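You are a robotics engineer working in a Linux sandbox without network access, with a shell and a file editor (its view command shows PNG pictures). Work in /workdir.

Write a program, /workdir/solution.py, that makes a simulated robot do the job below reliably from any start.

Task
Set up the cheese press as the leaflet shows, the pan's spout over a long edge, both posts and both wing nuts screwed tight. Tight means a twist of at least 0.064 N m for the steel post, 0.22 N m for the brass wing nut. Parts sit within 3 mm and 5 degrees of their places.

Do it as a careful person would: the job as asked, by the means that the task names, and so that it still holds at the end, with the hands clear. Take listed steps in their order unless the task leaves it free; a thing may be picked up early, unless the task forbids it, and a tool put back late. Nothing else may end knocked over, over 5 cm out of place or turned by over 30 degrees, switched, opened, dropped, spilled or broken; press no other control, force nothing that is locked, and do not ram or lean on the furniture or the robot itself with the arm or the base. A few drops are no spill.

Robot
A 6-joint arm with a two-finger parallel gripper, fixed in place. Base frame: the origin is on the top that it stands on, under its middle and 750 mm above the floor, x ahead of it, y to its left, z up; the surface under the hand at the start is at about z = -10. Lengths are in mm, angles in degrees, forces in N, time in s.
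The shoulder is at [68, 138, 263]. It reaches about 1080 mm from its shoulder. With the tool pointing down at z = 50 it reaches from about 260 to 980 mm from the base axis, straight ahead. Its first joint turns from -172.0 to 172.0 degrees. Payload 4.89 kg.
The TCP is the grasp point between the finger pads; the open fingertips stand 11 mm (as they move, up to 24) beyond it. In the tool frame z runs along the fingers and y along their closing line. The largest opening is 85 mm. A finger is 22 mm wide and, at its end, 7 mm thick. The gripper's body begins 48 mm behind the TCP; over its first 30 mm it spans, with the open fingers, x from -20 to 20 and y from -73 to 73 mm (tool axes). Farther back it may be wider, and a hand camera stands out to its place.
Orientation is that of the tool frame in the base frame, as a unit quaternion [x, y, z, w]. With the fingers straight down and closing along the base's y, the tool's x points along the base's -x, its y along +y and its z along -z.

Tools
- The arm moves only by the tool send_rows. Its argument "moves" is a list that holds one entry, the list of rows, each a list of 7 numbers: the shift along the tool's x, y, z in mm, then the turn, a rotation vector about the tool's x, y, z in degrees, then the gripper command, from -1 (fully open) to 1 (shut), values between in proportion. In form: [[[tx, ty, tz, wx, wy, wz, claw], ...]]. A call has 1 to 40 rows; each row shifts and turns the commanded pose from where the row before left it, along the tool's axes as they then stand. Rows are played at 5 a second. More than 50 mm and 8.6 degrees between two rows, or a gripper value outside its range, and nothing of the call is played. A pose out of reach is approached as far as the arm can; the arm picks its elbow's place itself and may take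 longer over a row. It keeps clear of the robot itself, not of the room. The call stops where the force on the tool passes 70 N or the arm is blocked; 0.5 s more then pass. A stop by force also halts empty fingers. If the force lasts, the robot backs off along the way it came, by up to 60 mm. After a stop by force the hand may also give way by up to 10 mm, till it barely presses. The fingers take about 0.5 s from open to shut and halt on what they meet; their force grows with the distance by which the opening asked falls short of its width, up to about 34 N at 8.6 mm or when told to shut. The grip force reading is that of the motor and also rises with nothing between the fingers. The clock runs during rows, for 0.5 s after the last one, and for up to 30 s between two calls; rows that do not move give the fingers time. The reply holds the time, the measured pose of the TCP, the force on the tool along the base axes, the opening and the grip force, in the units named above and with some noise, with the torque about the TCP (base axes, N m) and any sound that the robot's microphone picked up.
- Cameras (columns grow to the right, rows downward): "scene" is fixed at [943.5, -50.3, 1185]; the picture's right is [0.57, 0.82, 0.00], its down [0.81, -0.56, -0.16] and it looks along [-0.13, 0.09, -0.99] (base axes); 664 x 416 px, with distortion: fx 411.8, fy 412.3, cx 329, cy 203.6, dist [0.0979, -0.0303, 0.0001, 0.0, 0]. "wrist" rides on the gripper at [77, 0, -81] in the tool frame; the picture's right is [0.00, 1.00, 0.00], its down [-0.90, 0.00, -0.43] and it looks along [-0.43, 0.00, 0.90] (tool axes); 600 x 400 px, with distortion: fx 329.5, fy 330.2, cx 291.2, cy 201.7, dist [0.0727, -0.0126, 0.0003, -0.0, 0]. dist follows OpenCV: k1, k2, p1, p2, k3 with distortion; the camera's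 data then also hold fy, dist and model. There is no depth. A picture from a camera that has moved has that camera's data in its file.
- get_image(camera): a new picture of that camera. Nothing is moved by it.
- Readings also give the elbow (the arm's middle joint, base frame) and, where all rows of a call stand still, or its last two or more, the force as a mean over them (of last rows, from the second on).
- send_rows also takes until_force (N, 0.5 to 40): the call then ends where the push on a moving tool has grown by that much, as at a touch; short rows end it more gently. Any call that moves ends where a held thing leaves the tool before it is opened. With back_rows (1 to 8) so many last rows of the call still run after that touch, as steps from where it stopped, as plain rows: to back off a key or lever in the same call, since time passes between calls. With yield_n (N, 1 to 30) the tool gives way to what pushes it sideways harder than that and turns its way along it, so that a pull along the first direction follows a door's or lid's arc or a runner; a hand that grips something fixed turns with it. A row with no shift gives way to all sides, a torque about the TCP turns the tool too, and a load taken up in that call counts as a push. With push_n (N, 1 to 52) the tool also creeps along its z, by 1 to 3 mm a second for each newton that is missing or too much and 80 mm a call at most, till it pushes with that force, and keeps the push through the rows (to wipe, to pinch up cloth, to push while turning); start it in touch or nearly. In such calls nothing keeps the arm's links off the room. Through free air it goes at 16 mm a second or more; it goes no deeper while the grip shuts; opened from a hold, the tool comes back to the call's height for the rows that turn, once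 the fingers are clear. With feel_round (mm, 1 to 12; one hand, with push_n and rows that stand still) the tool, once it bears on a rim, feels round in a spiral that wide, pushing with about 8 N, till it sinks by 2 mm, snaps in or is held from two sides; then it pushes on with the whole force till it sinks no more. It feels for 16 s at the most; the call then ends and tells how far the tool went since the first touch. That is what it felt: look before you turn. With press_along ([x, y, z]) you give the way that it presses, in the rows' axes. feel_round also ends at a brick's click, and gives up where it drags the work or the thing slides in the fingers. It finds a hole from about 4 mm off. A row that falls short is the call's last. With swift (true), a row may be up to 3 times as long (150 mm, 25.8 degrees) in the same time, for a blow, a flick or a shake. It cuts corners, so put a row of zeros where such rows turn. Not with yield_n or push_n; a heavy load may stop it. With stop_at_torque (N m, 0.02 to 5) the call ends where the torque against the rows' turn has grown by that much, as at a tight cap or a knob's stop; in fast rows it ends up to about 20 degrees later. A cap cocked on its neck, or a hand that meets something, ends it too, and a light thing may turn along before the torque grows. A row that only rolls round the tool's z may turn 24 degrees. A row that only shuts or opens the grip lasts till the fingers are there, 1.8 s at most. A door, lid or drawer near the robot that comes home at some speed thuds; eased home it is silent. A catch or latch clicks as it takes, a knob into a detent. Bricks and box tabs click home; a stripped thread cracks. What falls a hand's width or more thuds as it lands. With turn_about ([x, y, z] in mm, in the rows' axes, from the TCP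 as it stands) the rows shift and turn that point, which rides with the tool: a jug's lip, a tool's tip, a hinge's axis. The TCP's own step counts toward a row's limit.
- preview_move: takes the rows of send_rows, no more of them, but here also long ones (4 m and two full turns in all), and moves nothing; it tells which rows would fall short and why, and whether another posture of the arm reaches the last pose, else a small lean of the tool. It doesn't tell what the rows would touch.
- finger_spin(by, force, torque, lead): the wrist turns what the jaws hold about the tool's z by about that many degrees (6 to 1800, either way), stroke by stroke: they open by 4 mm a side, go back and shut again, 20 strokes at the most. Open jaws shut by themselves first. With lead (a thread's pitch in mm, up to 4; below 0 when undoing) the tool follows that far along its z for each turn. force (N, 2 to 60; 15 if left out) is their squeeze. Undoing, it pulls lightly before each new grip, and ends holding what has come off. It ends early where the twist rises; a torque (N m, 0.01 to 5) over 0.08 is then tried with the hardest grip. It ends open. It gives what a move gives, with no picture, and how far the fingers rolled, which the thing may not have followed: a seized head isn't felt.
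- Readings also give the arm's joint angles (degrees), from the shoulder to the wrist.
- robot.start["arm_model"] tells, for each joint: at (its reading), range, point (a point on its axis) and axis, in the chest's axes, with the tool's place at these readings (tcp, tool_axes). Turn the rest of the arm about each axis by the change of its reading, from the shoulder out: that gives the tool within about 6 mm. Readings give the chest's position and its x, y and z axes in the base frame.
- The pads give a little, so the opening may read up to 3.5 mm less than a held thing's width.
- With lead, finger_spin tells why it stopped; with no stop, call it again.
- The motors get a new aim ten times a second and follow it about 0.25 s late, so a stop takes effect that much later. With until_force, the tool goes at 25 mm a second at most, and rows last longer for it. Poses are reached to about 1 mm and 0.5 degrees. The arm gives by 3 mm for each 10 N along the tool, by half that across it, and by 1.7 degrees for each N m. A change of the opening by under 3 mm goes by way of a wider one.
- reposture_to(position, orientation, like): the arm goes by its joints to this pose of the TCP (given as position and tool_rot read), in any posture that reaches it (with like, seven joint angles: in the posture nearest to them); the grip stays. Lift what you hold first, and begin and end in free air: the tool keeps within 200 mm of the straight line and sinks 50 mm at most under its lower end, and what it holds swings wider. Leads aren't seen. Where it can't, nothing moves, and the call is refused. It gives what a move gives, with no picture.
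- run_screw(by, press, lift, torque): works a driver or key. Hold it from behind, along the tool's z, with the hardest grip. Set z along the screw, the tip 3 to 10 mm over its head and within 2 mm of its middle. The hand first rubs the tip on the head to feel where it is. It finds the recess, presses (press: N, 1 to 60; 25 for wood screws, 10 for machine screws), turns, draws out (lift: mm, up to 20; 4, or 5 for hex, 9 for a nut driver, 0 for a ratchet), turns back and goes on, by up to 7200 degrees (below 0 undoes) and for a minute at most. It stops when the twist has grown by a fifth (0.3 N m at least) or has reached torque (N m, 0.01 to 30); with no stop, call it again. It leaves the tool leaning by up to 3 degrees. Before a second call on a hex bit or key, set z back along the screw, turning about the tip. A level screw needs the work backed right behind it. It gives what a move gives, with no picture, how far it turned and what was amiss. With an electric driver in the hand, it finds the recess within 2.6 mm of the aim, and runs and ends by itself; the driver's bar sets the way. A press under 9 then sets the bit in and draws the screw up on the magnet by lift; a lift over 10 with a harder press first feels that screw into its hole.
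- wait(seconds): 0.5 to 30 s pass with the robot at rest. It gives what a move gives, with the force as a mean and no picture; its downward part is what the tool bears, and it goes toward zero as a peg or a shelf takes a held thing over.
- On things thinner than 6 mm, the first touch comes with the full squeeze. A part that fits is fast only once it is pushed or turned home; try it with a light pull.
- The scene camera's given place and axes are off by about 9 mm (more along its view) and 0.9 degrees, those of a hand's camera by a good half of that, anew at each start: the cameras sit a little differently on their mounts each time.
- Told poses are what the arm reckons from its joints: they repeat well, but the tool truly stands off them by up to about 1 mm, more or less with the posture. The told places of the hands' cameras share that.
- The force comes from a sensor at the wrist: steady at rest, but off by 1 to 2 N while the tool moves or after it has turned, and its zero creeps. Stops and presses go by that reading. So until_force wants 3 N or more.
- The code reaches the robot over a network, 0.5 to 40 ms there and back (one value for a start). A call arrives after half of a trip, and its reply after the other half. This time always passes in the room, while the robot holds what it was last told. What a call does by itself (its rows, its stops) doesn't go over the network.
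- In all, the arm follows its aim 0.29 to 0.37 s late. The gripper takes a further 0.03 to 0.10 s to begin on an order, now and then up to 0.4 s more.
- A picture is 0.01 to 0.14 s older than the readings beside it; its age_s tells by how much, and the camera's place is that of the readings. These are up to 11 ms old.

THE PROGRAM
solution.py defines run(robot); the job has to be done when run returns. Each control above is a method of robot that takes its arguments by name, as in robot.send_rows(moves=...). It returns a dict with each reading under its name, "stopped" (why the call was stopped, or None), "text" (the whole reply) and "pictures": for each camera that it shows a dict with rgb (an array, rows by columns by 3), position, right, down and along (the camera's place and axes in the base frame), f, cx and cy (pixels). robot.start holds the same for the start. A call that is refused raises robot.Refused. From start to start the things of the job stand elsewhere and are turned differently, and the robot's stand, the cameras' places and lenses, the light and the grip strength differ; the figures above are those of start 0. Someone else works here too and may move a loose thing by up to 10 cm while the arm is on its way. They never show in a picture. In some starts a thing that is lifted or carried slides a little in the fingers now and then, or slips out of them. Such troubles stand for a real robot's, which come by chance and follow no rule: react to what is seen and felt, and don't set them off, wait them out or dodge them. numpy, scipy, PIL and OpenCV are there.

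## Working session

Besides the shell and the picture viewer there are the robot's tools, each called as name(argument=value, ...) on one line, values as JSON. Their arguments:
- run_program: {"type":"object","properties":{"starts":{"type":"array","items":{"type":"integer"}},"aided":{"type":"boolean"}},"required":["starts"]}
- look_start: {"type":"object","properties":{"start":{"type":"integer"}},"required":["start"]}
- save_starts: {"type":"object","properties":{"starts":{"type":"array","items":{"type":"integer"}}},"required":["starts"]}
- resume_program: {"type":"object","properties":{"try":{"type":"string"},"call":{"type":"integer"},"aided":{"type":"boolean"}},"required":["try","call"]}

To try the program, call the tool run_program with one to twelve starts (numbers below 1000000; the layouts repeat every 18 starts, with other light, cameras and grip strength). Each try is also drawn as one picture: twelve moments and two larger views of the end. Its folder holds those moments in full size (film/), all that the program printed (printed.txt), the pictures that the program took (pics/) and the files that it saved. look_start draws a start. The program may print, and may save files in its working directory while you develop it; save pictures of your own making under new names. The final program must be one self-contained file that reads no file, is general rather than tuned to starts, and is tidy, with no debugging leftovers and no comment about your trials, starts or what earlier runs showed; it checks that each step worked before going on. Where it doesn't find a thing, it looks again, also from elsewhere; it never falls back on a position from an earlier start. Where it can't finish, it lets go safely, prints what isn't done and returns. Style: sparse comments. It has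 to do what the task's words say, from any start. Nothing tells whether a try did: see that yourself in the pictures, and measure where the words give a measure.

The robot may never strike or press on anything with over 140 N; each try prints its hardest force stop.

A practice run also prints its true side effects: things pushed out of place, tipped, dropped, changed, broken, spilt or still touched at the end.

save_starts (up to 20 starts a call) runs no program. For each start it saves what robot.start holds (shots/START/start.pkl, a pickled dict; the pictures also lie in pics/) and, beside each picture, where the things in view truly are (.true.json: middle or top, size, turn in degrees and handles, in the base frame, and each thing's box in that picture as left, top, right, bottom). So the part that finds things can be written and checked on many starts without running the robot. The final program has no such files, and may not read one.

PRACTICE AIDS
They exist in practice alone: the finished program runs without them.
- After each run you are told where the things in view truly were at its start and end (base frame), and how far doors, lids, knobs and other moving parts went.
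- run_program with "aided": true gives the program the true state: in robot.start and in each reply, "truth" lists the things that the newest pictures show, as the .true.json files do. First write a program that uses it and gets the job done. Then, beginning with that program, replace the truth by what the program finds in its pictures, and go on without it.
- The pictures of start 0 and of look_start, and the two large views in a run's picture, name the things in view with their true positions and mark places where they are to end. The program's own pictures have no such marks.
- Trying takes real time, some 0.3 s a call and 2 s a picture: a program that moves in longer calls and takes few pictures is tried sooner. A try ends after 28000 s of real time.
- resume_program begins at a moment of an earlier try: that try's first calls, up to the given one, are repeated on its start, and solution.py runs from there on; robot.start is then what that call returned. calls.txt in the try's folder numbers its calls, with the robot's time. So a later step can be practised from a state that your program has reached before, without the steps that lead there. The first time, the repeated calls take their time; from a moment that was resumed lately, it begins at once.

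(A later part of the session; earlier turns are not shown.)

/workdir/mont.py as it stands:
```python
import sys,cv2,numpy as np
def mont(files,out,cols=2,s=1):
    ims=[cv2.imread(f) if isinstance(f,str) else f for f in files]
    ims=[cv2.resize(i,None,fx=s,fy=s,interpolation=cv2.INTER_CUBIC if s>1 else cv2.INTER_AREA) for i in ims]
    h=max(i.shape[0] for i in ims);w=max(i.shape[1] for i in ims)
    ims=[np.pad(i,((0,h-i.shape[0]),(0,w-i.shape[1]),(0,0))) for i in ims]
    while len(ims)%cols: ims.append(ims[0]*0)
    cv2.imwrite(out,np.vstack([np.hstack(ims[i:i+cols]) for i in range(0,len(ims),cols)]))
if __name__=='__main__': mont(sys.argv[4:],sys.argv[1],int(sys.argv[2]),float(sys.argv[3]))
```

run_program(starts=[0], aided=true)

```text
start 0: the program ran to its end; ended at 644 s after 337 calls; force stops 0; side effects: none; picture: runs/009_start0/film.png
truly, at the start (base frame, mm): marble press bed middle [710.0, -43.0, 9.0], turned 95.0 degrees; drip pan middle [821.0, -488.0, 8.0], turned 95.0 degrees; cheese mold middle [813.0, -257.0, 33.0], turned 95.0 degrees; follower disc middle [716.0, -349.0, 15.0], turned 95.0 degrees; pusher block middle [848.0, -363.0, 21.0], turned 95.0 degrees; maple press bar middle [868.0, 230.0, 14.0], turned 90.0 degrees; coil spring middle [745.0, 130.0, 14.0], turned 90.0 degrees; coil spring middle [745.0, 185.0, 14.0], turned 90.0 degrees; walnut yoke middle [804.0, 230.0, 12.0], turned 90.0 degrees; brass washer middle [866.0, 393.0, 8.0], turned 90.0 degrees; brass washer middle [806.0, 393.0, 8.0], turned 90.0 degrees; steel post middle [678.0, 310.0, 91.0], turned 90.0 degrees; brass wing nut middle [745.0, 255.0, 9.0], turned 90.0 degrees; steel post middle [678.0, 390.0, 91.0], turned 90.0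 degrees; brass wing nut middle [745.0, 340.0, 9.0], turned 90.0 degrees; cheese press leaflet middle [361.0, -150.0, 123.0], turned 90.0 degrees
truly, at the end (base frame, mm): marble press bed middle [710.0, -43.0, 9.0], turned 95.0 degrees; drip pan middle [721.0, -42.0, 25.0], turned 95.0 degrees; cheese mold middle [709.0, -44.0, 54.0], turned 96.0 degrees; follower disc middle [710.0, -43.0, 78.0], turned 95.0 degrees; pusher block middle [710.0, -43.0, 93.0], turned -169.0 degrees; maple press bar middle [711.0, -44.0, 125.0], turned 95.0 degrees; coil spring middle [718.0, -139.0, 144.0], turned 95.0 degrees; coil spring middle [775.0, 99.0, 13.0], turned 132.0 degrees; walnut yoke middle [710.0, -43.0, 157.0], turned 94.0 degrees; brass washer middle [703.0, 51.0, 155.0], turned 27.0 degrees; brass washer middle [718.0, -138.0, 176.0], turned 14.0 degrees; steel post middle [702.0, 51.0, 108.0], turned 37.0 degrees; brass wing nut middle [718.0, -138.0, 201.0], turned -159.0 degrees; steel post middle [718.0, -138.0, 108.0], turned -66.0 degrees; brass wing nut middle [702.0, 51.0, 201.0], turned -160.0 degrees; press parts board middle [772.0, 265.0, 0.0], turned 90.0 degrees
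 yoke [710.0, -43.0] y95.0 t6 [139.0, 175.0] nut [720.0, -138.0] y5.0 t1 [201.0, 224.0]
go 590.8 [ 716.7 -137.4  216.5] e [ -2.6   0.1 -11.1] F [0.6, 0.0, 1.0] [-0.02, 0.11, -0.01] o 18.7 33.8 stopped=stopped in row 3: it sank and bears again, o mean force=[-0.5, -0.1, 6.14] the tool went since th=[-2.6, 0.2, -11.1]
   T nut [718.0, -138.0] y6.0 t0 [190.0, 212.0] yoke [710.0, -43.0] y95.0 t6 [138.0, 176.0]
go 594.1 [ 717.6 -136.5  216.2] e [ 0.9  0.9 -0.3] F [1.3, 3.6, 3.6] [-0.18, 0.12, -0.01] o 18.7 34.1 mean force=[1.43, 3.59, 3.33]
go 597.1 [ 719.  -137.4  215.5] e [ 1.4 -0.9 -0.7] F [7.6, 2.9, 2.5] [-0.28, -0.1, -0.04] o 18.7 33.7 mean force=[7.57, 3.11, 2.41]
   T yoke [709.0, -43.0] y95.0 t6 [139.0, 176.0] nut [718.0, -138.0] y-159.0 t0 [190.0, 212.0]
== nut
grip 616.2 [742.2 340.1  22.4] e [-2.8  0.1 -1.6] F [1.8, -1.2, 8.3] [0.16, -0.21, 0.03] o 18.7 34.1 mean force=[1.77, -1.07, 8.22]
lift 618.8 [740.3 339.8  68.2] e [-4.7 -0.2 -5.8] F [-0.2, -0.6, 2.0] [0.08, -0.03, 0.02] o 18.7 34.3 mean force=[-0.25, -0.73, 2.15]
over 625.5 [699.3  51.5 226. ] e [-2.42 -0.14 -5.  ] F [-0.1, -0.1, -0.1] [0.02, -0.01, 0.0] o 18.7 34.1 mean force=[0.17, -0.06, -0.32]
trim 626.7 [701.5  51.1 230.8] e [-2.63 -0.68 -5.2 ] F [0.0, 0.1, -0.3] [-0.01, -0.02, 0.0] o 18.7 33.2 mean force=[-0.02, 0.06, -0.42]
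   T yoke [709.0, -43.0] y95.0 t6 [139.0, 176.0] nut [702.0, 51.0] y5.0 t0 [206.0, 229.0] nut [718.0, -138.0] y-159.0 t0 [190.0, 212.0]
down 631.0 [701.7  51.6 214.3] e [-2.43 -0.18  8.3 ] F [0.4, -0.1, 0.4] [0.07, 0.05, 0.02] o 18.7 33.8 stopped=stopped in row 18: the force on the tool cha
   T nut [702.0, 51.0] y6.0 t0 [190.0, 212.0] yoke [709.0, -43.0] y95.0 t6 [139.0, 176.0] nut [718.0, -138.0] y-159.0 t0 [190.0, 212.0]
go 636.0 [701.4  51.6 214.2] e [-0.3  0.  -0.1] F [1.6, 0.3, 0.3] [0.01, -0.03, 0.01] o 18.7 33.9 stopped=stopped in row 3: it sank and bears again, o mean force=[-1.53, -0.16, 7.63] the tool went since th=[-0.5, 0.0, -0.1]
   T yoke [709.0, -43.0] y95.0 t6 [139.0, 176.0] nut [702.0, 51.0] y5.0 t0 [190.0, 212.0] nut [718.0, -138.0] y-159.0 t0 [190.0, 212.0]
go 639.2 [701.8  51.9 213.9] e [ 0.4  0.3 -0.3] F [1.8, 4.0, 2.4] [-0.17, 0.04, -0.01] o 18.7 34.0 mean force=[1.64, 3.76, 3.07]
go 642.2 [702.2  51.6 213.7] e [ 0.4 -0.3 -0.2] F [4.0, 2.8, 2.1] [-0.12, 0.01, -0.04] o 18.7 33.7 mean force=[3.48, 2.79, 2.81]
   T nut [702.0, 51.0] y-160.0 t0 [190.0, 212.0] yoke [710.0, -43.0] y94.0 t6 [138.0, 176.0] nut [718.0, -138.0] y-159.0 t0 [190.0, 212.0]
```

```bash
cd /workdir; sed -e 's/stopped=stopped in row/st/; s/: the force on the tool chan.*//; s/mean force=/mF/; s/, /,/g; s/  */ /g' runs/009_start0/printed.txt | grep -v "^over\|^grip" | cut -c1-210 | head -70
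```

```text
== post
lift 13.3 [677.5 390. 222.9] e [-0.5 0. -0.1] F [0.1,-0.4,-1.9] [0.06,0.01,-0.01] o 9.5 33.9 mF[0.11,-0.39,-1.83]
trim 26.0 [ 718.2 -138. 208.3] e [-0.17 0.78 0. ] F [0.3,0.4,-1.8] [-0.06,0.04,0.0] o 9.5 33.3 mF[0.13,0.25,-1.91]
 T post [718.0,-138.0] y90.0 t0 [33.0,218.0]
down 29.3 [ 718.5 -137.6 195.6] e [0.13 1.18 7.3 ] F [0.0,-0.2,-2.5] [0.03,-0.03,0.0] o 9.5 34.1 st 14: the force on the tool cha
 T post [718.0,-138.0] y90.0 t0 [20.0,205.0]
finger_spin 89.8 [ 717.9 -137.8 192.4] e [-0.6 -0.2 -3.2] F [0.5,1.1,-3.7] [-0.13,0.07,-0.04] o 15.6 0.0 mF[0.41,1.12,-3.62] fingers rolled=1070.0 strokes=7
 T post [718.0,-138.0] y100.0 t0 [16.0,202.0] bed [710.0,-43.0] y95.0 t0 [-10.0,28.0]
== post
lift 108.6 [680. 310.1 223.4] e [2. 0.1 0.4] F [-0.3,-0.4,-1.8] [0.06,-0.05,-0.01] o 9.5 33.8 mF[-0.15,-0.42,-1.77]
trim 119.3 [701.5 51.2 208.2] e [1.57 0.32 0.5 ] F [0.0,-0.4,-1.8] [0.07,-0.01,0.01] o 9.5 33.6 mF[-0.02,-0.24,-1.54]
 T post [699.0,51.0] y90.0 t0 [32.0,218.0] post [718.0,-138.0] y100.0 t0 [16.0,202.0]
down 121.4 [701.4 51.3 203.9] e [ 1.47 0.42 16.2 ] F [-0.6,-0.6,-1.4] [0.08,-0.08,0.0] o 9.5 33.6 st 7
 T post [718.0,-138.0] y100.0 t0 [16.0,202.0] post [699.0,51.0] y90.0 t0 [28.0,214.0]
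finger_spin 182.4 [702.1 51.6 198.5] e [ 0.7 0.3 -5.4] F [0.3,1.4,-3.8] [-0.2,0.05,-0.05] o 15.6 0.1 mF[0.39,1.38,-3.86] fingers rolled=1060.0 strokes=7
finger_spin 201.5 [702.2 51.5 198. ] e [ 0.1 -0.1 -0.5] F [0.2,1.6,-3.5] [-0.23,0.04,-0.05] o 15.6 0.0 mF[0.26,1.53,-3.64] fingers rolled=90.0 strokes=2
finger_spin 214.1 [702.2 51.6 197.6] e [ 0. 0.1 -0.4] F [0.0,1.1,-4.1] [-0.16,0.01,-0.05] o 15.6 0.0 mF[0.02,1.33,-4.07] fingers rolled=90.0 strokes=2
finger_spin 233.5 [702.3 51.7 197.2] e [ 0.1 0.1 -0.4] F [-0.1,1.2,-3.6] [-0.17,-0.02,-0.05] o 15.6 0.0 mF[-0.04,0.96,-3.56] fingers rolled=90.0 strokes=2
 T post [718.0,-138.0] y100.0 t0 [16.0,202.0] post [702.0,51.0] y-158.0 t0 [16.0,201.0] bed [710.0,-43.0] y95.0 t0 [-10.0,28.0]
== pan
lift 252.7 [ 746.1 -493.8 77.2] e [-0.18 0.74 -0.8 ] F [-0.5,-1.6,1.6] [0.2,0.03,0.0] o 4.8 31.4 mF[-0.72,-1.41,1.61]
trim 264.6 [646.4 -48.4 59.8] e [-0.58 0.27 0.1 ] F [-0.5,-1.5,2.0] [0.19,0.02,0.02] o 4.8 31.2 mF[-0.67,-1.48,1.91]
 T pan [720.0,-42.0] y95.0 t1 [29.0,51.0]
down 268.9 [646.5 -48.8 44.1] e [-0.48 -0.13 4.4 ] F [-0.1,0.0,0.5] [-0.01,-0.02,0.02] o 4.8 31.1 st 19: the force on the tool cha
 T pan [721.0,-42.0] y95.0 t0 [15.0,35.0]
 T pan [721.0,-42.0] y95.0 t0 [15.0,35.0]
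== mold
lift 287.4 [ 764.1 -260.9 126.6] e [-0.58 0.33 -0.4 ] F [-0.3,0.2,-3.8] [-0.04,0.12,-0.02] o 4.4 31.1 mF[-0.27,0.2,-3.77]
trim 297.7 [662.2 -47.6 119.1] e [-0.37 -0.84 -1.3 ] F [0.2,0.1,-3.8] [-0.04,0.19,0.0] o 4.4 31.3 mF[-0.04,0.08,-3.51]
 T mold [709.0,-44.0] y96.0 t1 [39.0,111.0]
down 303.3 [661.6 -47.7 98.1] e [-0.97 -0.94 7.7 ] F [0.4,0.2,-2.5] [-0.08,0.03,0.0] o 4.4 31.3 st 25: the force on the tool cha
 T mold [709.0,-44.0] y96.0 t0 [19.0,89.0]
 T mold [709.0,-44.0] y96.0 t0 [19.0,89.0]
== follower
lift 321.8 [ 715.9 -349.1 88. ] e [-0.1 -0.1 0. ] F [0.2,0.1,-1.3] [-0.03,0.04,-0.01] o 25.8 34.1 mF[0.03,0.37,-1.24]
trim 331.6 [709.9 -42.5 134.6] e [-0.2 1. -0.9] F [0.1,0.1,-0.7] [-0.02,0.02,0.01] o 25.8 34.1 mF[0.22,0.2,-0.71]
 T disc [710.0,-42.0] y95.0 t0 [94.0,128.0]
down 336.7 [709.7 -42.6 105.9] e [-0.4 0.9 30.4] F [0.1,2.1,-1.3] [-0.16,0.02,-0.02] o 25.8 33.6 st 22: the force on the tool cha
 T disc [710.0,-43.0] y95.0 t0 [65.0,100.0]
 T disc [710.0,-43.0] y95.0 t0 [61.0,95.0]
== pusher
lift 354.4 [ 848.7 -362.5 90.5] e [ 0.7 0.5 -1.5] F [0.3,1.6,-3.8] [-0.24,0.04,-0.04] o 47.6 34.0 mF[0.27,1.53,-3.82]
trim 364.3 [709.8 -42.7 160.4] e [-0.3 -1.1 0.1] F [0.0,0.4,-0.8] [-0.05,0.0,-0.01] o 47.6 33.5 mF[0.03,0.56,-0.76]
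 T block [710.0,-44.0] y-169.0 t0 [118.0,163.0]
down 371.5 [710. -42.8 113.8] e [-0.1 -1.2 13.5] F [0.3,0.1,0.9] [-0.02,0.04,0.01] o 47.6 33.8 st 33: the force on the tool cha
 T block [710.0,-44.0] y-169.0 t0 [71.0,116.0]
 T block [710.0,-44.0] y-169.0 t0 [71.0,116.0]
== maple
lift 389.6 [867.4 231.3 81.2] e [-0.6 1.3 1.2] F [-0.1,0.0,-1.0] [-0.01,-0.01,-0.01] o 36.0 33.6 mF[0.0,-0.01,-1.05]
trim 397.6 [709.7 -42.6 229.9] e [-0.6 0.8 -0.2] F [0.1,0.1,-0.6] [-0.01,0.01,0.01] o 36.0 33.4 mF[0.1,0.1,-0.41]
 T bar [710.0,-43.0] y95.0 t0 [204.0,221.0]
down 405.5 [710.1 -42.8 141.4] e [-0.2 0.6 11.3] F [-0.1,0.0,0.4] [0.0,0.02,-0.02] o 36.0 33.8 st 36: the force on the tool cha
 T bar [711.0,-43.0] y95.0 t0 [116.0,132.0]
 T bar [711.0,-43.0] y95.0 t0 [116.0,132.0]
== spring
lift 422.7 [745.7 129.9 82.8] e [ 0.7 -0.1 -1.2] F [0.5,1.1,-3.9] [-0.14,0.07,-0.05] o 20.4 34.3 mF[0.56,1.08,-3.78]
trim 430.6 [ 718.5 -136.8 241. ] e [ 0.53 1.38 -1.1 ] F [0.5,1.0,-3.2] [-0.13,0.08,-0.05] o 20.4 34.1 mF[0.62,1.13,-3.12]
 T spring [717.0,-137.0] y95.0 t0 [205.0,238.0]
down 439.3 [ 718.7 -137.5 161.5] e [ 0.73 0.68 -0.6 ] F [-0.2,-0.4,0.7] [0.04,-0.01,0.0] o 20.4 33.8 st 39: the force on the tool cha
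 T spring [718.0,-138.0] y95.0 t0 [126.0,158.0]
 T spring [718.0,-139.0] y95.0 t3 [125.0,158.0]
== spring
lift 456.3 [742.3 185.5 85.3] e [-2.7 0.5 1.3] F [0.3,-0.4,-1.0] [0.07,0.05,-0.01] o 20.4 33.8 mF[0.13,-0.38,-1.02]
trim 463.0 [701.7 51.3 240.5] e [-2.33 -1.88 0.4 ] F [-0.4,-0.4,-0.2] [0.04,-0.07,0.0] o 20.4 33.8 mF[-0.26,-0.47,-0.26]
 T spring [704.0,51.0] y95.0 t0 [203.0,235.0] spring [718.0,-139.0] y95.0 t3 [125.0,158.0]
down 464.2 [702.3 52. 238.9] e [-1.73 -1.18 78.8 ] F [-0.1,0.5,0.3] [-0.09,-0.01,0.0] o 20.4 33.5 st 3
 T spring [704.0,52.0] y95.0 t0 [201.0,233.0] spring [718.0,-139.0] y95.0 t3 [125.0,158.0]
 T spring [718.0,-139.0] y95.0 t3 [125.0,158.0]
== yoke
lift 479.6 [803.4 229.2 77.2] e [-0.6 -0.8 -0.8] F [-0.2,-1.1,1.9] [0.16,-0.02,0.01] o 29.9 34.1 mF[-0.18,-1.08,1.98]
```

```bash
cd /workdir; sed -e 's/stopped=stopped in row/st/; s/: the force on the tool chan.*//; s/mean force=/mF/; s/, /,/g; s/  */ /g' runs/009_start0/printed.txt | sed -n '/== yoke/,/== nut/p' | grep "^ T\|==\|^down" | cut -c1-200; python3 - <<'EOF'
import pickle,glob
from mont import mont
n=len(glob.glob('/workdir/runs/009_start0/p*.pkl'))
L=[pickle.load(open(f'/workdir/runs/009_start0/p{i}.pkl','rb')) for i in range(n)]
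print(n,L[6]['last']['text'])
ims=[L[i]['pictures']['wrist']['rgb'][:,:,::-1] for i in (1,10,18,26,34,42,50,58,74,82,98,n-2)]
mont(ims,'/workdir/v/a.png',3,1)
EOF
```

```text
== yoke
 T yoke [710.0,-42.0] y95.0 t0 [205.0,218.0]
down 496.1 [710.2 -44.1 179.3] e [-0.9 -1.2 2. ] F [0.0,-0.1,-0.4] [0.02,0.02,0.0] o 29.9 33.4 st 39: the force on the tool cha
 T yoke [710.0,-43.0] y95.0 t1 [155.0,171.0]
 T yoke [710.0,-43.0] y95.0 t6 [140.0,175.0]
== washer
 T washer [718.0,-138.0] y5.0 t1 [202.0,208.0]
down 531.8 [ 718.9 -137.3 193.9] e [ 0.33 -0.42 8.4 ] F [-0.2,0.1,1.3] [-0.06,-0.02,0.0] o 25.8 33.8 st 35: the force on the tool cha
 T washer [718.0,-138.0] y5.0 t1 [171.0,177.0]
 T washer [718.0,-138.0] y15.0 t4 [169.0,176.0]
== washer
 T washer [703.0,51.0] y5.0 t1 [205.0,211.0] washer [717.0,-138.0] y15.0 t4 [169.0,176.0]
down 558.8 [702. 51.7 220.2] e [ 0.87 0.02 34.3 ] F [-0.1,-0.3,0.1] [0.01,0.01,-0.01] o 25.8 34.6 st 7
 T washer [717.0,-137.0] y15.0 t4 [169.0,176.0] washer [703.0,52.0] y5.0 t1 [200.0,206.0]
 T washer [702.0,51.0] y29.0 t6 [152.0,160.0] washer [718.0,-137.0] y15.0 t6 [172.0,180.0]
== nut
116 time_s: 89.8
position: [717.9, -137.8, 192.4]
tool_rot: [0.996, 0.086, -0.006, 0.0]
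contact_force: [0.5, 1.1, -3.7]
mean force: [0.41, 1.12, -3.62]
torque: [-0.13, 0.07, -0.04]
opening: 15.6
finger_force: 0.0
joint angles: [-23.2, 31.1, 0.0, 88.2, 118.7, 90.4, 147.1]
elbow: [264.0, -80.1, 626.9]
chest position: [0.0, 0.0, 263.0]
chest axes: [[1.0, 0.0, 0.0], [0.0, 1.0, 0.0], [0.0, 0.0, 1.0]]
fingers rolled: 1070.0
strokes: 7
```

View /workdir/v/a.png

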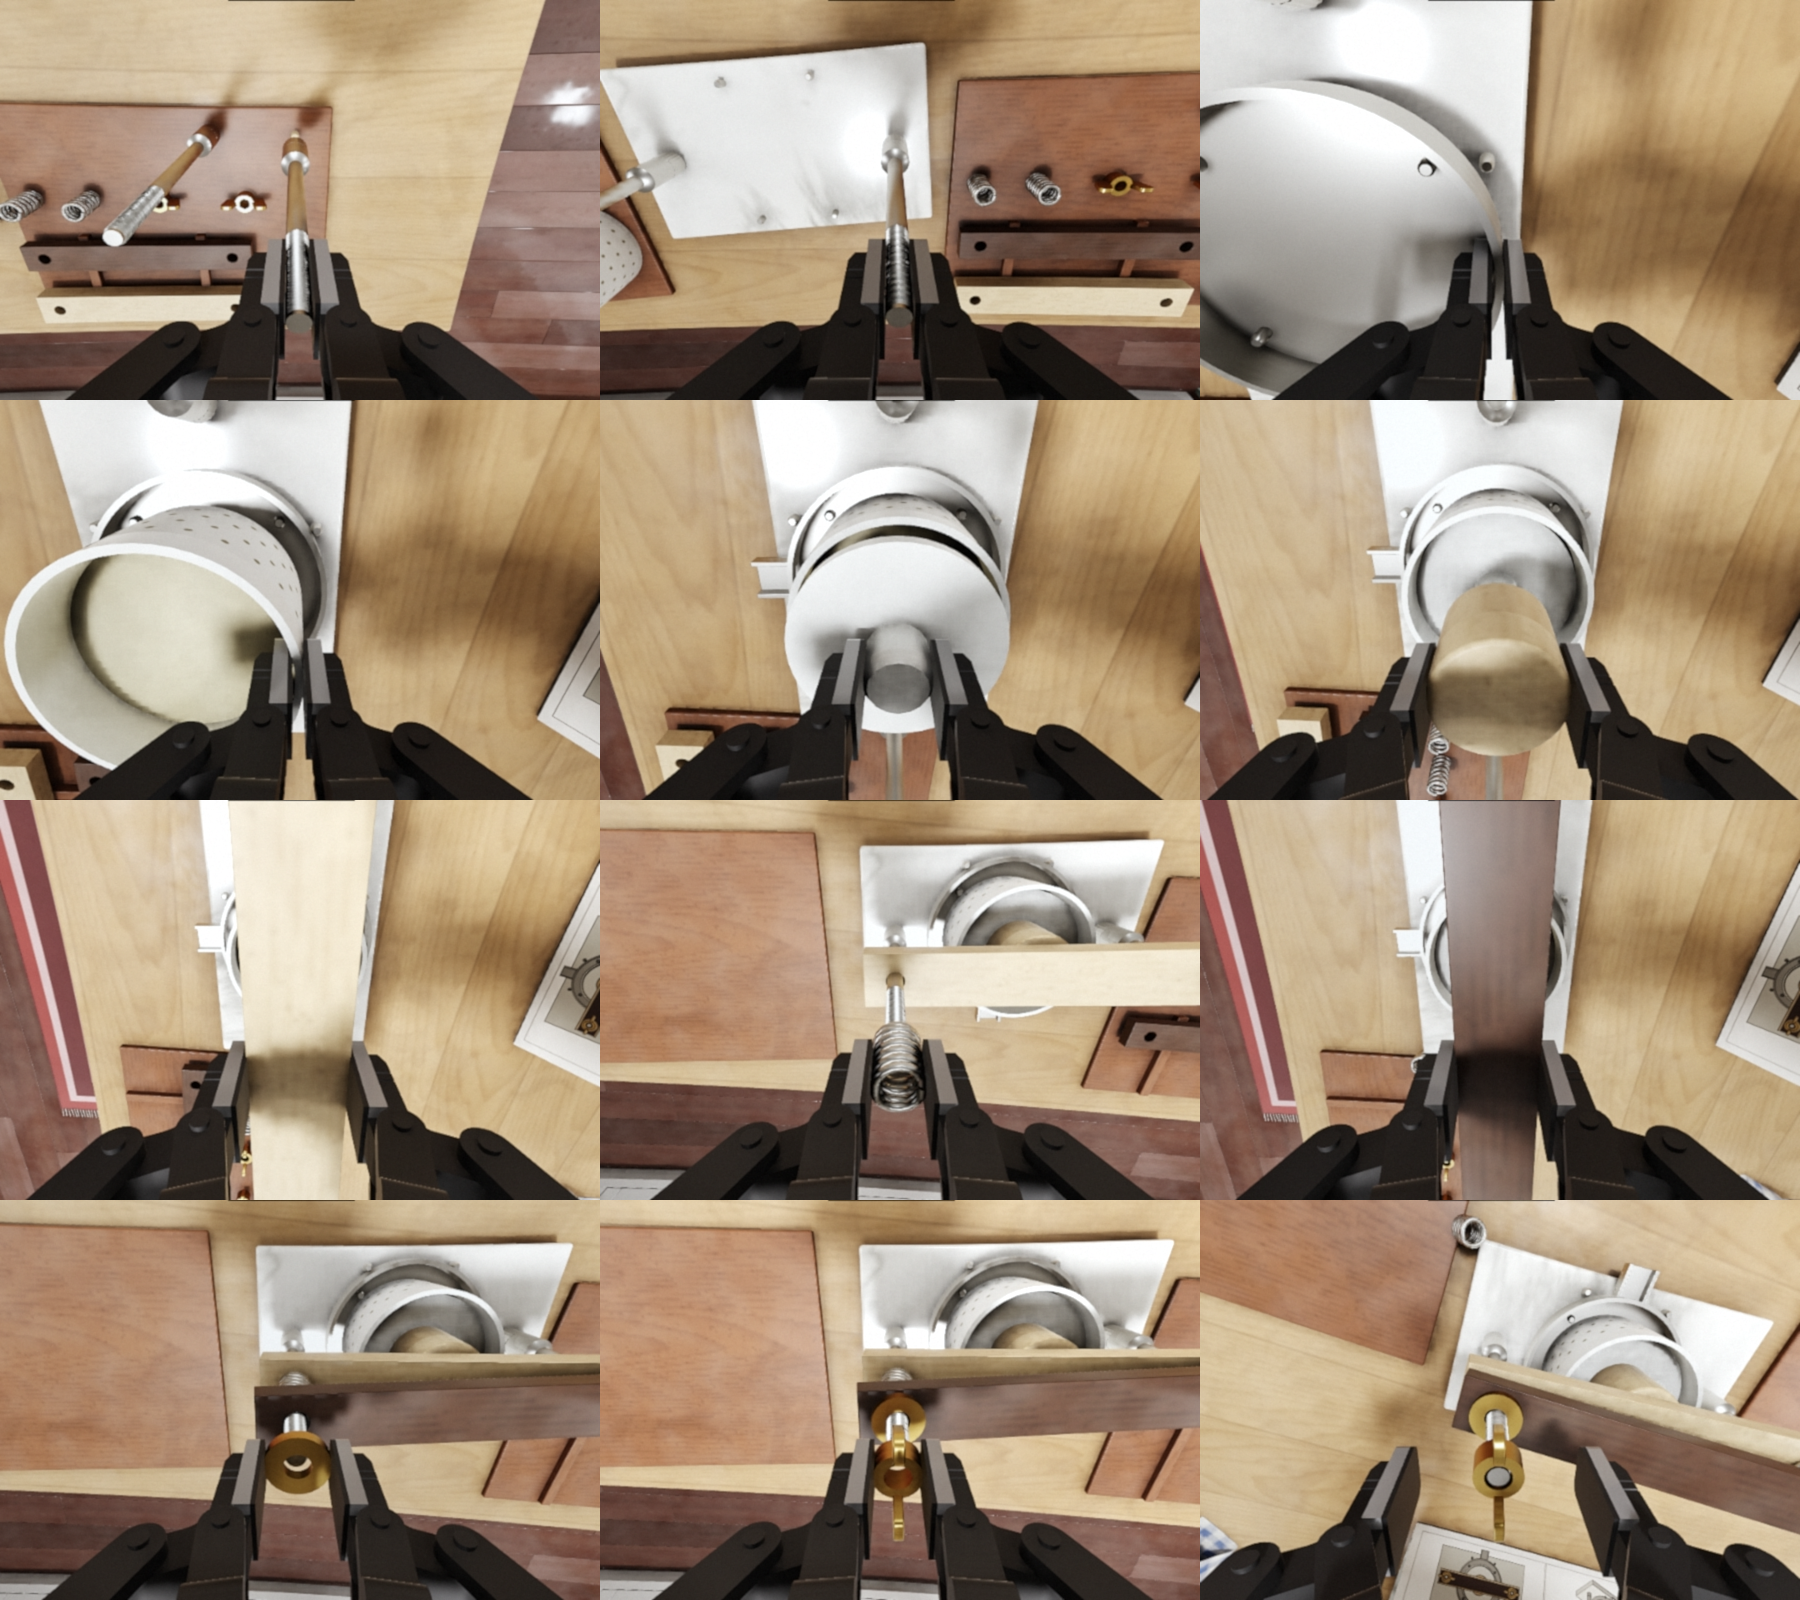

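```bash
cd /workdir
mkdir -p src dev; cat > src/a_shapes.py <<'EOF'
"""Assembles the cheese press: posts, pan, mold, follower, pusher, bar, springs, yoke, washers, nuts.

Lengths are in mm and angles in degrees. Poses are 4x4 matrices in the base frame; a part's own
frame has its origin in the middle of its underside.
"""
from collections import namedtuple
from itertools import product

import cv2
import numpy as np
from scipy.spatial.transform import Rotation

X, Y, Z = np.eye(3)
BOARD, BED_TOP, POST_SPAN, POST_LENGTH = 8.0, 25.0, 95.0, 185.0


class Trouble(Exception):
    """A step did not work out."""


# ---------------------------------------------------------------- geometry

def sin(angle):
    return np.sin(np.radians(angle))


def cos(angle):
    return np.cos(np.radians(angle))


def atan(y, x):
    return np.degrees(np.arctan2(y, x))


def wrap(angle, period=360.0):
    return (angle + period / 2) % period - period / 2


def norm(v):
    return np.linalg.norm(v, axis=-1)


def unit(v):
    return v / (norm(v)[..., None] + 1e-12)


def shift(x=0.0, y=0.0, z=0.0):
    pose = np.eye(4)
    pose[:3, 3] = x, y, z
    return pose


def turn(vector):
    pose = np.eye(4)
    pose[:3, :3] = cv2.Rodrigues(np.radians(np.asarray(vector, float)))[0]
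    return pose


def inverse(pose):
    return np.linalg.inv(pose)


def apply(pose, points):
    return np.asarray(points) @ pose[:3, :3].T + pose[:3, 3]


def nudged(pose, by, spin=(0, 0, 0)):
    """The pose shifted along, and turned on the spot about, the base axes."""
    out = turn(spin) @ pose
    out[:3, 3] = pose[:3, 3] + by
    return out


def rotation_between(a, b):
    return Rotation.from_matrix(a[:3, :3].T @ b[:3, :3]).as_rotvec(degrees=True)


def swing(a, b):
    """The shortest rotation vector that takes direction a to direction b."""
    axis = np.cross(a, b)
    return unit(axis) * atan(norm(axis), a @ b)


def heading(pose):
    return atan(pose[1, 0], pose[0, 0])


def tilt(pose):
    return atan(norm(pose[:2, 2]), pose[2, 2])


def lean(tool):
    return 180.0 - tilt(tool)


def apart(a, b, axes=3):
    return norm(a[:axes, 3] - b[:axes, 3])


def downward(yaw, pitch=0.0):
    """Tool orientation; a positive pitch swings the fingertips toward the camera's side."""
    return turn(Z * yaw) @ turn(Y * (180.0 + pitch))


def segment(a, b, step):
    count = max(1, int(round(norm(b - a) / step)))
    points = a + (np.arange(count)[:, None] + 0.5) / count * (b - a)
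    return np.hstack([points, np.tile(unit(b - a), (count, 1))])


def slab(start, ray, low, high):
    ray = np.where(abs(ray) < 1e-9, 1e-9, ray)
    a, b = (low - start) / ray, (high - start) / ray
    return np.minimum(a, b), np.maximum(a, b)


class Tube:
    """An upright cylinder with an optional bore; with no height it is a mere circle."""

    def __init__(self, radius, bottom, top, bore=0.0, at=(0.0, 0.0)):
        self.radius, self.bottom, self.top, self.bore = radius, bottom, top, bore
        self.at = np.array([*at, 0.0])

    def ring(self, radius, z, step):
        angle = np.linspace(0, 360, max(12, int(2 * np.pi * radius / step)), endpoint=False)
        out = np.column_stack([cos(angle), sin(angle), 0 * angle])
        return np.hstack([self.at + radius * out + Z * z, np.cross(Z, out)])

    def edges(self, step):
        return [self.ring(r, z, step) for r in (self.radius, self.bore) if r for z in {self.bottom, self.top}]

    def limbs(self, eye, step):
        toward = (eye - self.at) * [1, 1, 0]
        if self.top == self.bottom or norm(toward) <= self.radius * 1.01:
            return []
        near = self.radius / norm(toward)
        side = np.array([-toward[1], toward[0], 0]) / norm(toward) * np.sqrt(1 - near ** 2)
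        feet = [self.at + self.radius * (near * unit(toward) + s * side) for s in (-1, 1)]
        return [segment(foot + Z * self.bottom, foot + Z * self.top, step) for foot in feet]

    def skin(self, step):
        levels = np.linspace(self.bottom, self.top, int((self.top - self.bottom) / step) + 2)
        rings = [(self.radius, z) for z in levels] + [(r, self.top) for r in np.arange(self.bore, self.radius, step)]
        return np.vstack([self.ring(r, z, step)[::1 if r > 8 else 2, :3] for r, z in rings])

    def crossed(self, start, ray):
        near, far = slab(start[:, 2], ray[:, 2], self.bottom, self.top)
        p, d = start[:, :2] - self.at[:2], ray[:, :2]
        a, b, c = (d * d).sum(1) + 1e-12, (p * d).sum(1), (p * p).sum(1)

        def within(radius):
            root = np.sqrt(np.maximum(b * b - a * (c - radius ** 2), 0))
            return np.maximum(np.minimum(far, (root - b) / a).clip(0, 1) - np.maximum(near, (-root - b) / a).clip(0, 1), 0)
        return within(self.radius) - within(self.bore)


class Box:
    def __init__(self, xs, ys, zs, frame=np.eye(4)):
        self.low, self.high = np.sort(np.array([xs, ys, zs], float)).T
        self.frame, self.back = frame, inverse(frame)
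        self.corners = apply(frame, list(product(*zip(self.low, self.high))))

    def edges(self, step):
        return [segment(self.corners[i], self.corners[i | bit], step)
                for i in range(8) for bit in (1, 2, 4) if not i & bit]

    def limbs(self, eye, step):
        return []

    def skin(self, step):
        ticks = [np.linspace(a, b, int((b - a) / (2.5 * step)) + 2) for a, b in zip(self.low, self.high)]
        return np.vstack([apply(self.frame, list(product(*ticks))), np.vstack(self.edges(step))[:, :3]])

    def crossed(self, start, ray):
        near, far = slab(apply(self.back, start), ray @ self.frame[:3, :3], self.low, self.high)
        return np.maximum(far.min(1).clip(0, 1) - near.max(1).clip(0, 1), 0)

    def distance(self, points):
        local = apply(self.back, points)
        out = np.maximum(self.low - local, local - self.high)
        return norm(np.maximum(out, 0)) + np.minimum(out.max(-1), 0)


class Shape:
    """A union of solids. Edges are rows of a point and the edge's direction there."""

    def __init__(self, step, *solids):
        self.step, self.solids = step, solids
        self.edges = np.vstack([e for solid in solids for e in solid.edges(step)])
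        self.bounds = Box(*zip(self.edges[:, :3].min(0), self.edges[:, :3].max(0)))
        self.height = self.bounds.high[2]
        self.middle = Z * self.height / 2
        self.radius = norm(self.edges[:, :3] - self.middle).max()
        self._skin = None

    @property
    def skin(self):
        if self._skin is None:
            self._skin = np.vstack([solid.skin(max(8.0, 1.2 * self.step)) for solid in self.solids])
        return self._skin

    def hides(self, pose, points, eye, depth=0.6):
        back = inverse(pose)
        start = apply(back, points)
        ray = apply(back, eye) - start
        return sum(solid.crossed(start, ray) for solid in self.solids) * norm(ray) > depth

    def outline(self, pose, eye):
        """The edges seen from the eye, in the shape's frame."""
        eye = apply(inverse(pose), eye)
        edges = np.vstack([self.edges] + [e for solid in self.solids for e in solid.limbs(eye, self.step)])
        return edges[~self.hides(np.eye(4), edges[:, :3], eye)]


def bar_shape(width, height):
    holes = [Tube(5.8, z, z, at=(x, 0)) for x in (-POST_SPAN, POST_SPAN) for z in (0, height)]
    return Shape(4, Box((-115, 115), (-width / 2, width / 2), (0, height)), *holes)


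def fingertip(opening):
    """How far the fingertips stand beyond the TCP."""
    return np.sqrt(57.15 ** 2 - (opening / 2 - 6) ** 2) - 33.15


def finger_boxes(opening):
    half, tip = opening / 2, fingertip(opening)
    spans = [(11, 0, 7, 38, 0), (11, 5, 18, 72, 5), (14, 10, 36, 72, 38), (18, 25, max(50, 73 - half), 90, 52)]
    return [Box((-x, x), (side * (half + a), side * min(half + b, 75)), (tip - c, tip - d))
            for x, a, b, c, d in spans for side in (-1, 1)]


PALM = [Box((-20, 20), (-55, 55), (-78, -48)), Box((-40, 40), (-55, 55), (-150, -78)),
        Box((40, 102), (-24, 24), (-125, -70))]
CARD = shift(0, -96.5, 0) @ turn(X * 60)
SHAPES = {
    'bed': Shape(5, Box((-125, 125), (-75, 75), (0, BED_TOP)),
                 *[Tube(4, BED_TOP, 38, at=(x, 0)) for x in (-POST_SPAN, POST_SPAN)],
                 *[Tube(2.5, BED_TOP, 35, at=at) for at in product((-32, 32), (-61.5, 61.5))]),
    'post': Shape(2.5, Tube(10, 0, 38), Tube(5, 38, POST_LENGTH)),
    'pan': Shape(5, Tube(65, 0, 20, bore=61), Tube(61, 0, 4), Box((-11, 11), (-88, -64), (0, 10))),
    'mold': Shape(5, Tube(50, 0, 70, bore=47), Tube(47, 0, 42)),
    'follower': Shape(4, Tube(46, 0, 10), Tube(11.5, 10, 34)),
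    'pusher': Shape(3, Tube(24, 0, 45)),
    'bar': bar_shape(36, 16),
    'spring': Shape(1.8, Tube(9.8, 0, 32, bore=7)),
    'yoke': bar_shape(30, 12),
    'washer': Shape(1.5, Tube(13, 0, 5, bore=5.35)),
    'nut': Shape(1.5, Tube(9.5, 0, 12, bore=5), *[Box((s * 10, s * 22), (-2, 2), (4, 22)) for s in (-1, 1)]),
    'leaflet': Shape(10, Box((-210, 210), (0, 306), (-1.5, 1.5), CARD)),
}
EOF
cat > src/c_arm.py <<'EOF'


# ---------------------------------------------------------------- reach and clearance

Posture = namedtuple('Posture', 'azimuth bend roll links')


class Kinematics:
    """The arm in its elbow-up posture, with its links as capsules."""

    def __init__(self, start):
        model = start['arm_model']
        points = np.array(model['point']) + start['chest position']
        side = np.array(model['axis'][1])
        flat = points - np.outer(points @ side, side)
        self.origin = points[0]
        self.offsets = (points[[1, 4, 5]] - points[0]) @ side
        self.upper, self.fore = norm(flat[3] - flat[1]), norm(flat[4] - flat[3])
        self.wrist = abs((points[6] - points[5]) @ model['axis'][5])
        self.hand = (np.add(model['tcp'], start['chest position']) - points[5]) @ model['axis'][6]

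    def posture(self, tool):
        knuckle = tool[:3, 3] - self.hand * tool[:3, 2] - self.origin
        radial = knuckle[:2] @ knuckle[:2] - self.offsets[2] ** 2
        if radial < 200 ** 2:
            return None
        azimuth = atan(knuckle[1], knuckle[0]) - atan(self.offsets[2], np.sqrt(radial))
        out, side = np.array([[cos(azimuth), sin(azimuth), 0], [-sin(azimuth), cos(azimuth), 0]])
        if abs(side @ tool[:3, 2]) > sin(65):
            return None
        wrist = knuckle - self.offsets[2] * side - self.wrist * unit(Z * (out @ tool[:3, 2]) - out * tool[2, 2])
        fold = (wrist @ wrist - self.upper ** 2 - self.fore ** 2) / (2 * self.upper * self.fore)
        if not cos(155) < fold < cos(12):
            return None
        bend = np.degrees(np.arccos(fold))
        rise = atan(wrist[2], wrist @ out) + atan(self.fore * sin(bend), self.upper + self.fore * cos(bend))
        elbow = self.upper * (out * cos(rise) + Z * sin(rise))
        a, b, c = np.outer(self.offsets, side)
        links = [(0 * a, a + 20 * side, 60), (a, elbow + a, 50), (elbow + 25 * side, elbow + a + 10 * side, 55),
                 (elbow + b, wrist + b, 38), (wrist - 15 * side, wrist + c, 40), (wrist + c, knuckle, 42),
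                 (knuckle - 20 * tool[:3, 2], knuckle + 90 * tool[:3, 2], 40)]
        roll = atan(side @ tool[:3, 0], side @ tool[:3, 1])
        return Posture(azimuth, bend, roll, [(p + self.origin, q + self.origin, r) for p, q, r in links])

    def clearance(self, tool, boxes, cloud, floor):
        """The least gap that arm and hand leave to the cloud; far below zero if out of reach."""
        posture = self.posture(tool)
        if posture is None or abs(posture.roll) > 171:
            return -999.0
        gap = min(apply(tool, box.corners)[:, 2].min() for box in PALM) - floor
        if not len(cloud):
            return gap
        top = cloud[:, 2].max()
        for p, q, radius in posture.links:
            low = min(p[2], q[2]) - radius
            gap = min(gap, low - floor)
            if low - 40 < top:
                near = cloud[cloud[:, 2] > low - 40] - p
                along = (near @ (q - p) / ((q - p) @ (q - p))).clip(0, 1)
                gap = min(gap, norm(near - along[:, None] * (q - p)).min() - radius)
        local = (cloud - tool[:3, 3]) @ tool[:3, :3]
        corners = np.vstack([box.corners for box in boxes])
        local = local[((local > corners.min(0) - 30) & (local < corners.max(0) + 30)).all(1)]
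        return min([gap, 30.0] + [box.distance(local).min() for box in boxes if len(local)])

    def unwound(self, tool):
        """The tool's lean as a rotation vector, and its yaw as the last joint has to wind it."""
        bow = swing(-Z, tool[:3, 2])
        yaw = heading(turn(-bow) @ tool) + 180
        posture = self.posture(tool)
        about = posture.azimuth - posture.roll if posture else 0.0
        return np.array([*tool[:3, 3], *bow[:2], about + wrap(yaw - about)])

    def between(self, start, end, step, angle, ease=False):
        a, b = self.unwound(start), self.unwound(end)
        count = int(np.ceil(max(norm(b[:3] - a[:3]) / step, (norm(b[3:5] - a[3:5]) + abs(b[5] - a[5])) / angle, 0.1)))
        pace = np.ones(count)
        if ease and count > 1:
            pace = np.array([0.3, 0.7, *pace[2:], 0.7, 0.3])
        states = a + np.cumsum(pace)[:, None] / pace.sum() * (b - a)
        return [shift(*s[:3]) @ turn([s[3], s[4], 0]) @ downward(s[5]) for s in states]
EOF
cat src/a_shapes.py src/c_arm.py > m.py; cat > t.py <<'EOF'
from m import *
import pickle,json,time
np.set_printoptions(precision=1,suppress=True)
k=Kinematics(pickle.load(open('shots/0/start.pkl','rb')));print(vars(k))
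for i in (1,4,8,17):
    l=pickle.load(open(f'runs/004_start0/p{i}.pkl','rb'))['last'];T=shift(*l['position']);T[:3,:3]=Rotation.from_quat(l['tool_rot']).as_matrix()
    print(np.array(k.posture(T)[:3]),l['joint angles'])
for i in (1,7,8,9,11,12,13,14,15,17):
    D={t['name']:t for t in json.load(open(f'shots/{i}/pics/000_scene.true.json'))['things']}
    b=D['marble press bed'];B=shift(*b['centre'][:2],25)@turn(Z*b['yaw'])
    cloud=np.vstack([apply(B@shift(s*95),SHAPES['post'].skin) for s in (-1,1)]+[apply(B@shift(z=149),SHAPES['yoke'].skin)])
    boxes=PALM+finger_boxes(40);out=[]
    for w in ([1032,302,17.5],[989,344,17.5]):
        R=[]
        for yaw in range(-180,180,10):
            for pi in range(-50,51,5):
                m=min(11,3.5/max(abs(sin(pi)),1e-6));d=(7-m*abs(sin(pi)))/cos(pi)
                T=shift(*w)@downward(yaw,pi)@shift(np.sign(pi)*(11-m),0,d-23.5)
                c=k.clearance(T,boxes,cloud,8)
                if c>-900:R.append((round(c,1),-abs(pi),yaw,pi,round(k.posture(T).bend)))
        out.append(np.array(max(R)))
    print(i,out)
EOF
python3 t.py
```

```text
{'origin': array([ 60.,   0., 263.]), 'offsets': array([138.,   7., 134.]), 'upper': np.float64(425.0511271553099), 'fore': np.float64(392.0331287225041), 'wrist': np.float64(100.05440999999996), 'hand': np.float64(242.02584)}
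[-13.   62.7 -11.9] [-13.0, 48.7, 0.0, 62.8, 87.2, 95.2, -11.9]
[-33.7 124.2 -61.5] [-33.8, 18.7, 0.0, 124.2, 154.6, 67.8, -61.5]
[-26.7  84.7  60.9] [-26.7, 28.7, 0.0, 84.7, 101.5, 67.9, 60.9]
[-38.2  45.2  41. ] [-38.2, 63.3, 0.0, 45.2, 115.8, 96.7, 41.1]
1 [array([ 30., -25.,  30., -25.,  13.]), array([ 30., -20.,  50., -20.,  17.])]
7 [array([ 30., -30.,  40., -30.,  21.]), array([ 30., -25.,  60., -25.,  20.])]
8 [array([ 24.9, -30. ,  40. , -30. ,  21. ]), array([ 30., -30., 160.,  30.,  24.])]
9 [array([ 30., -30.,  40., -30.,  21.]), array([ 30., -25.,  60., -25.,  20.])]
11 [array([ 19.9, -30. ,  40. , -30. ,  21. ]), array([ 30., -25., 160.,  25.,  17.])]
12 [array([ 30., -25.,  20., -25.,  15.]), array([ 30., -20.,  50., -20.,  17.])]
13 [array([ 30., -25.,  20., -25.,  15.]), array([ 30., -20.,  50., -20.,  17.])]
14 [array([ 20.1, -50. , 160. ,  50. ,  23. ]), array([ 30., -20., 170.,  20.,  14.])]
15 [array([ 30., -30.,  40., -30.,  21.]), array([ 30., -25.,  60., -25.,  20.])]
17 [array([ 30., -30.,  40., -30.,  21.]), array([ 30., -25.,  60., -25.,  20.])]
```

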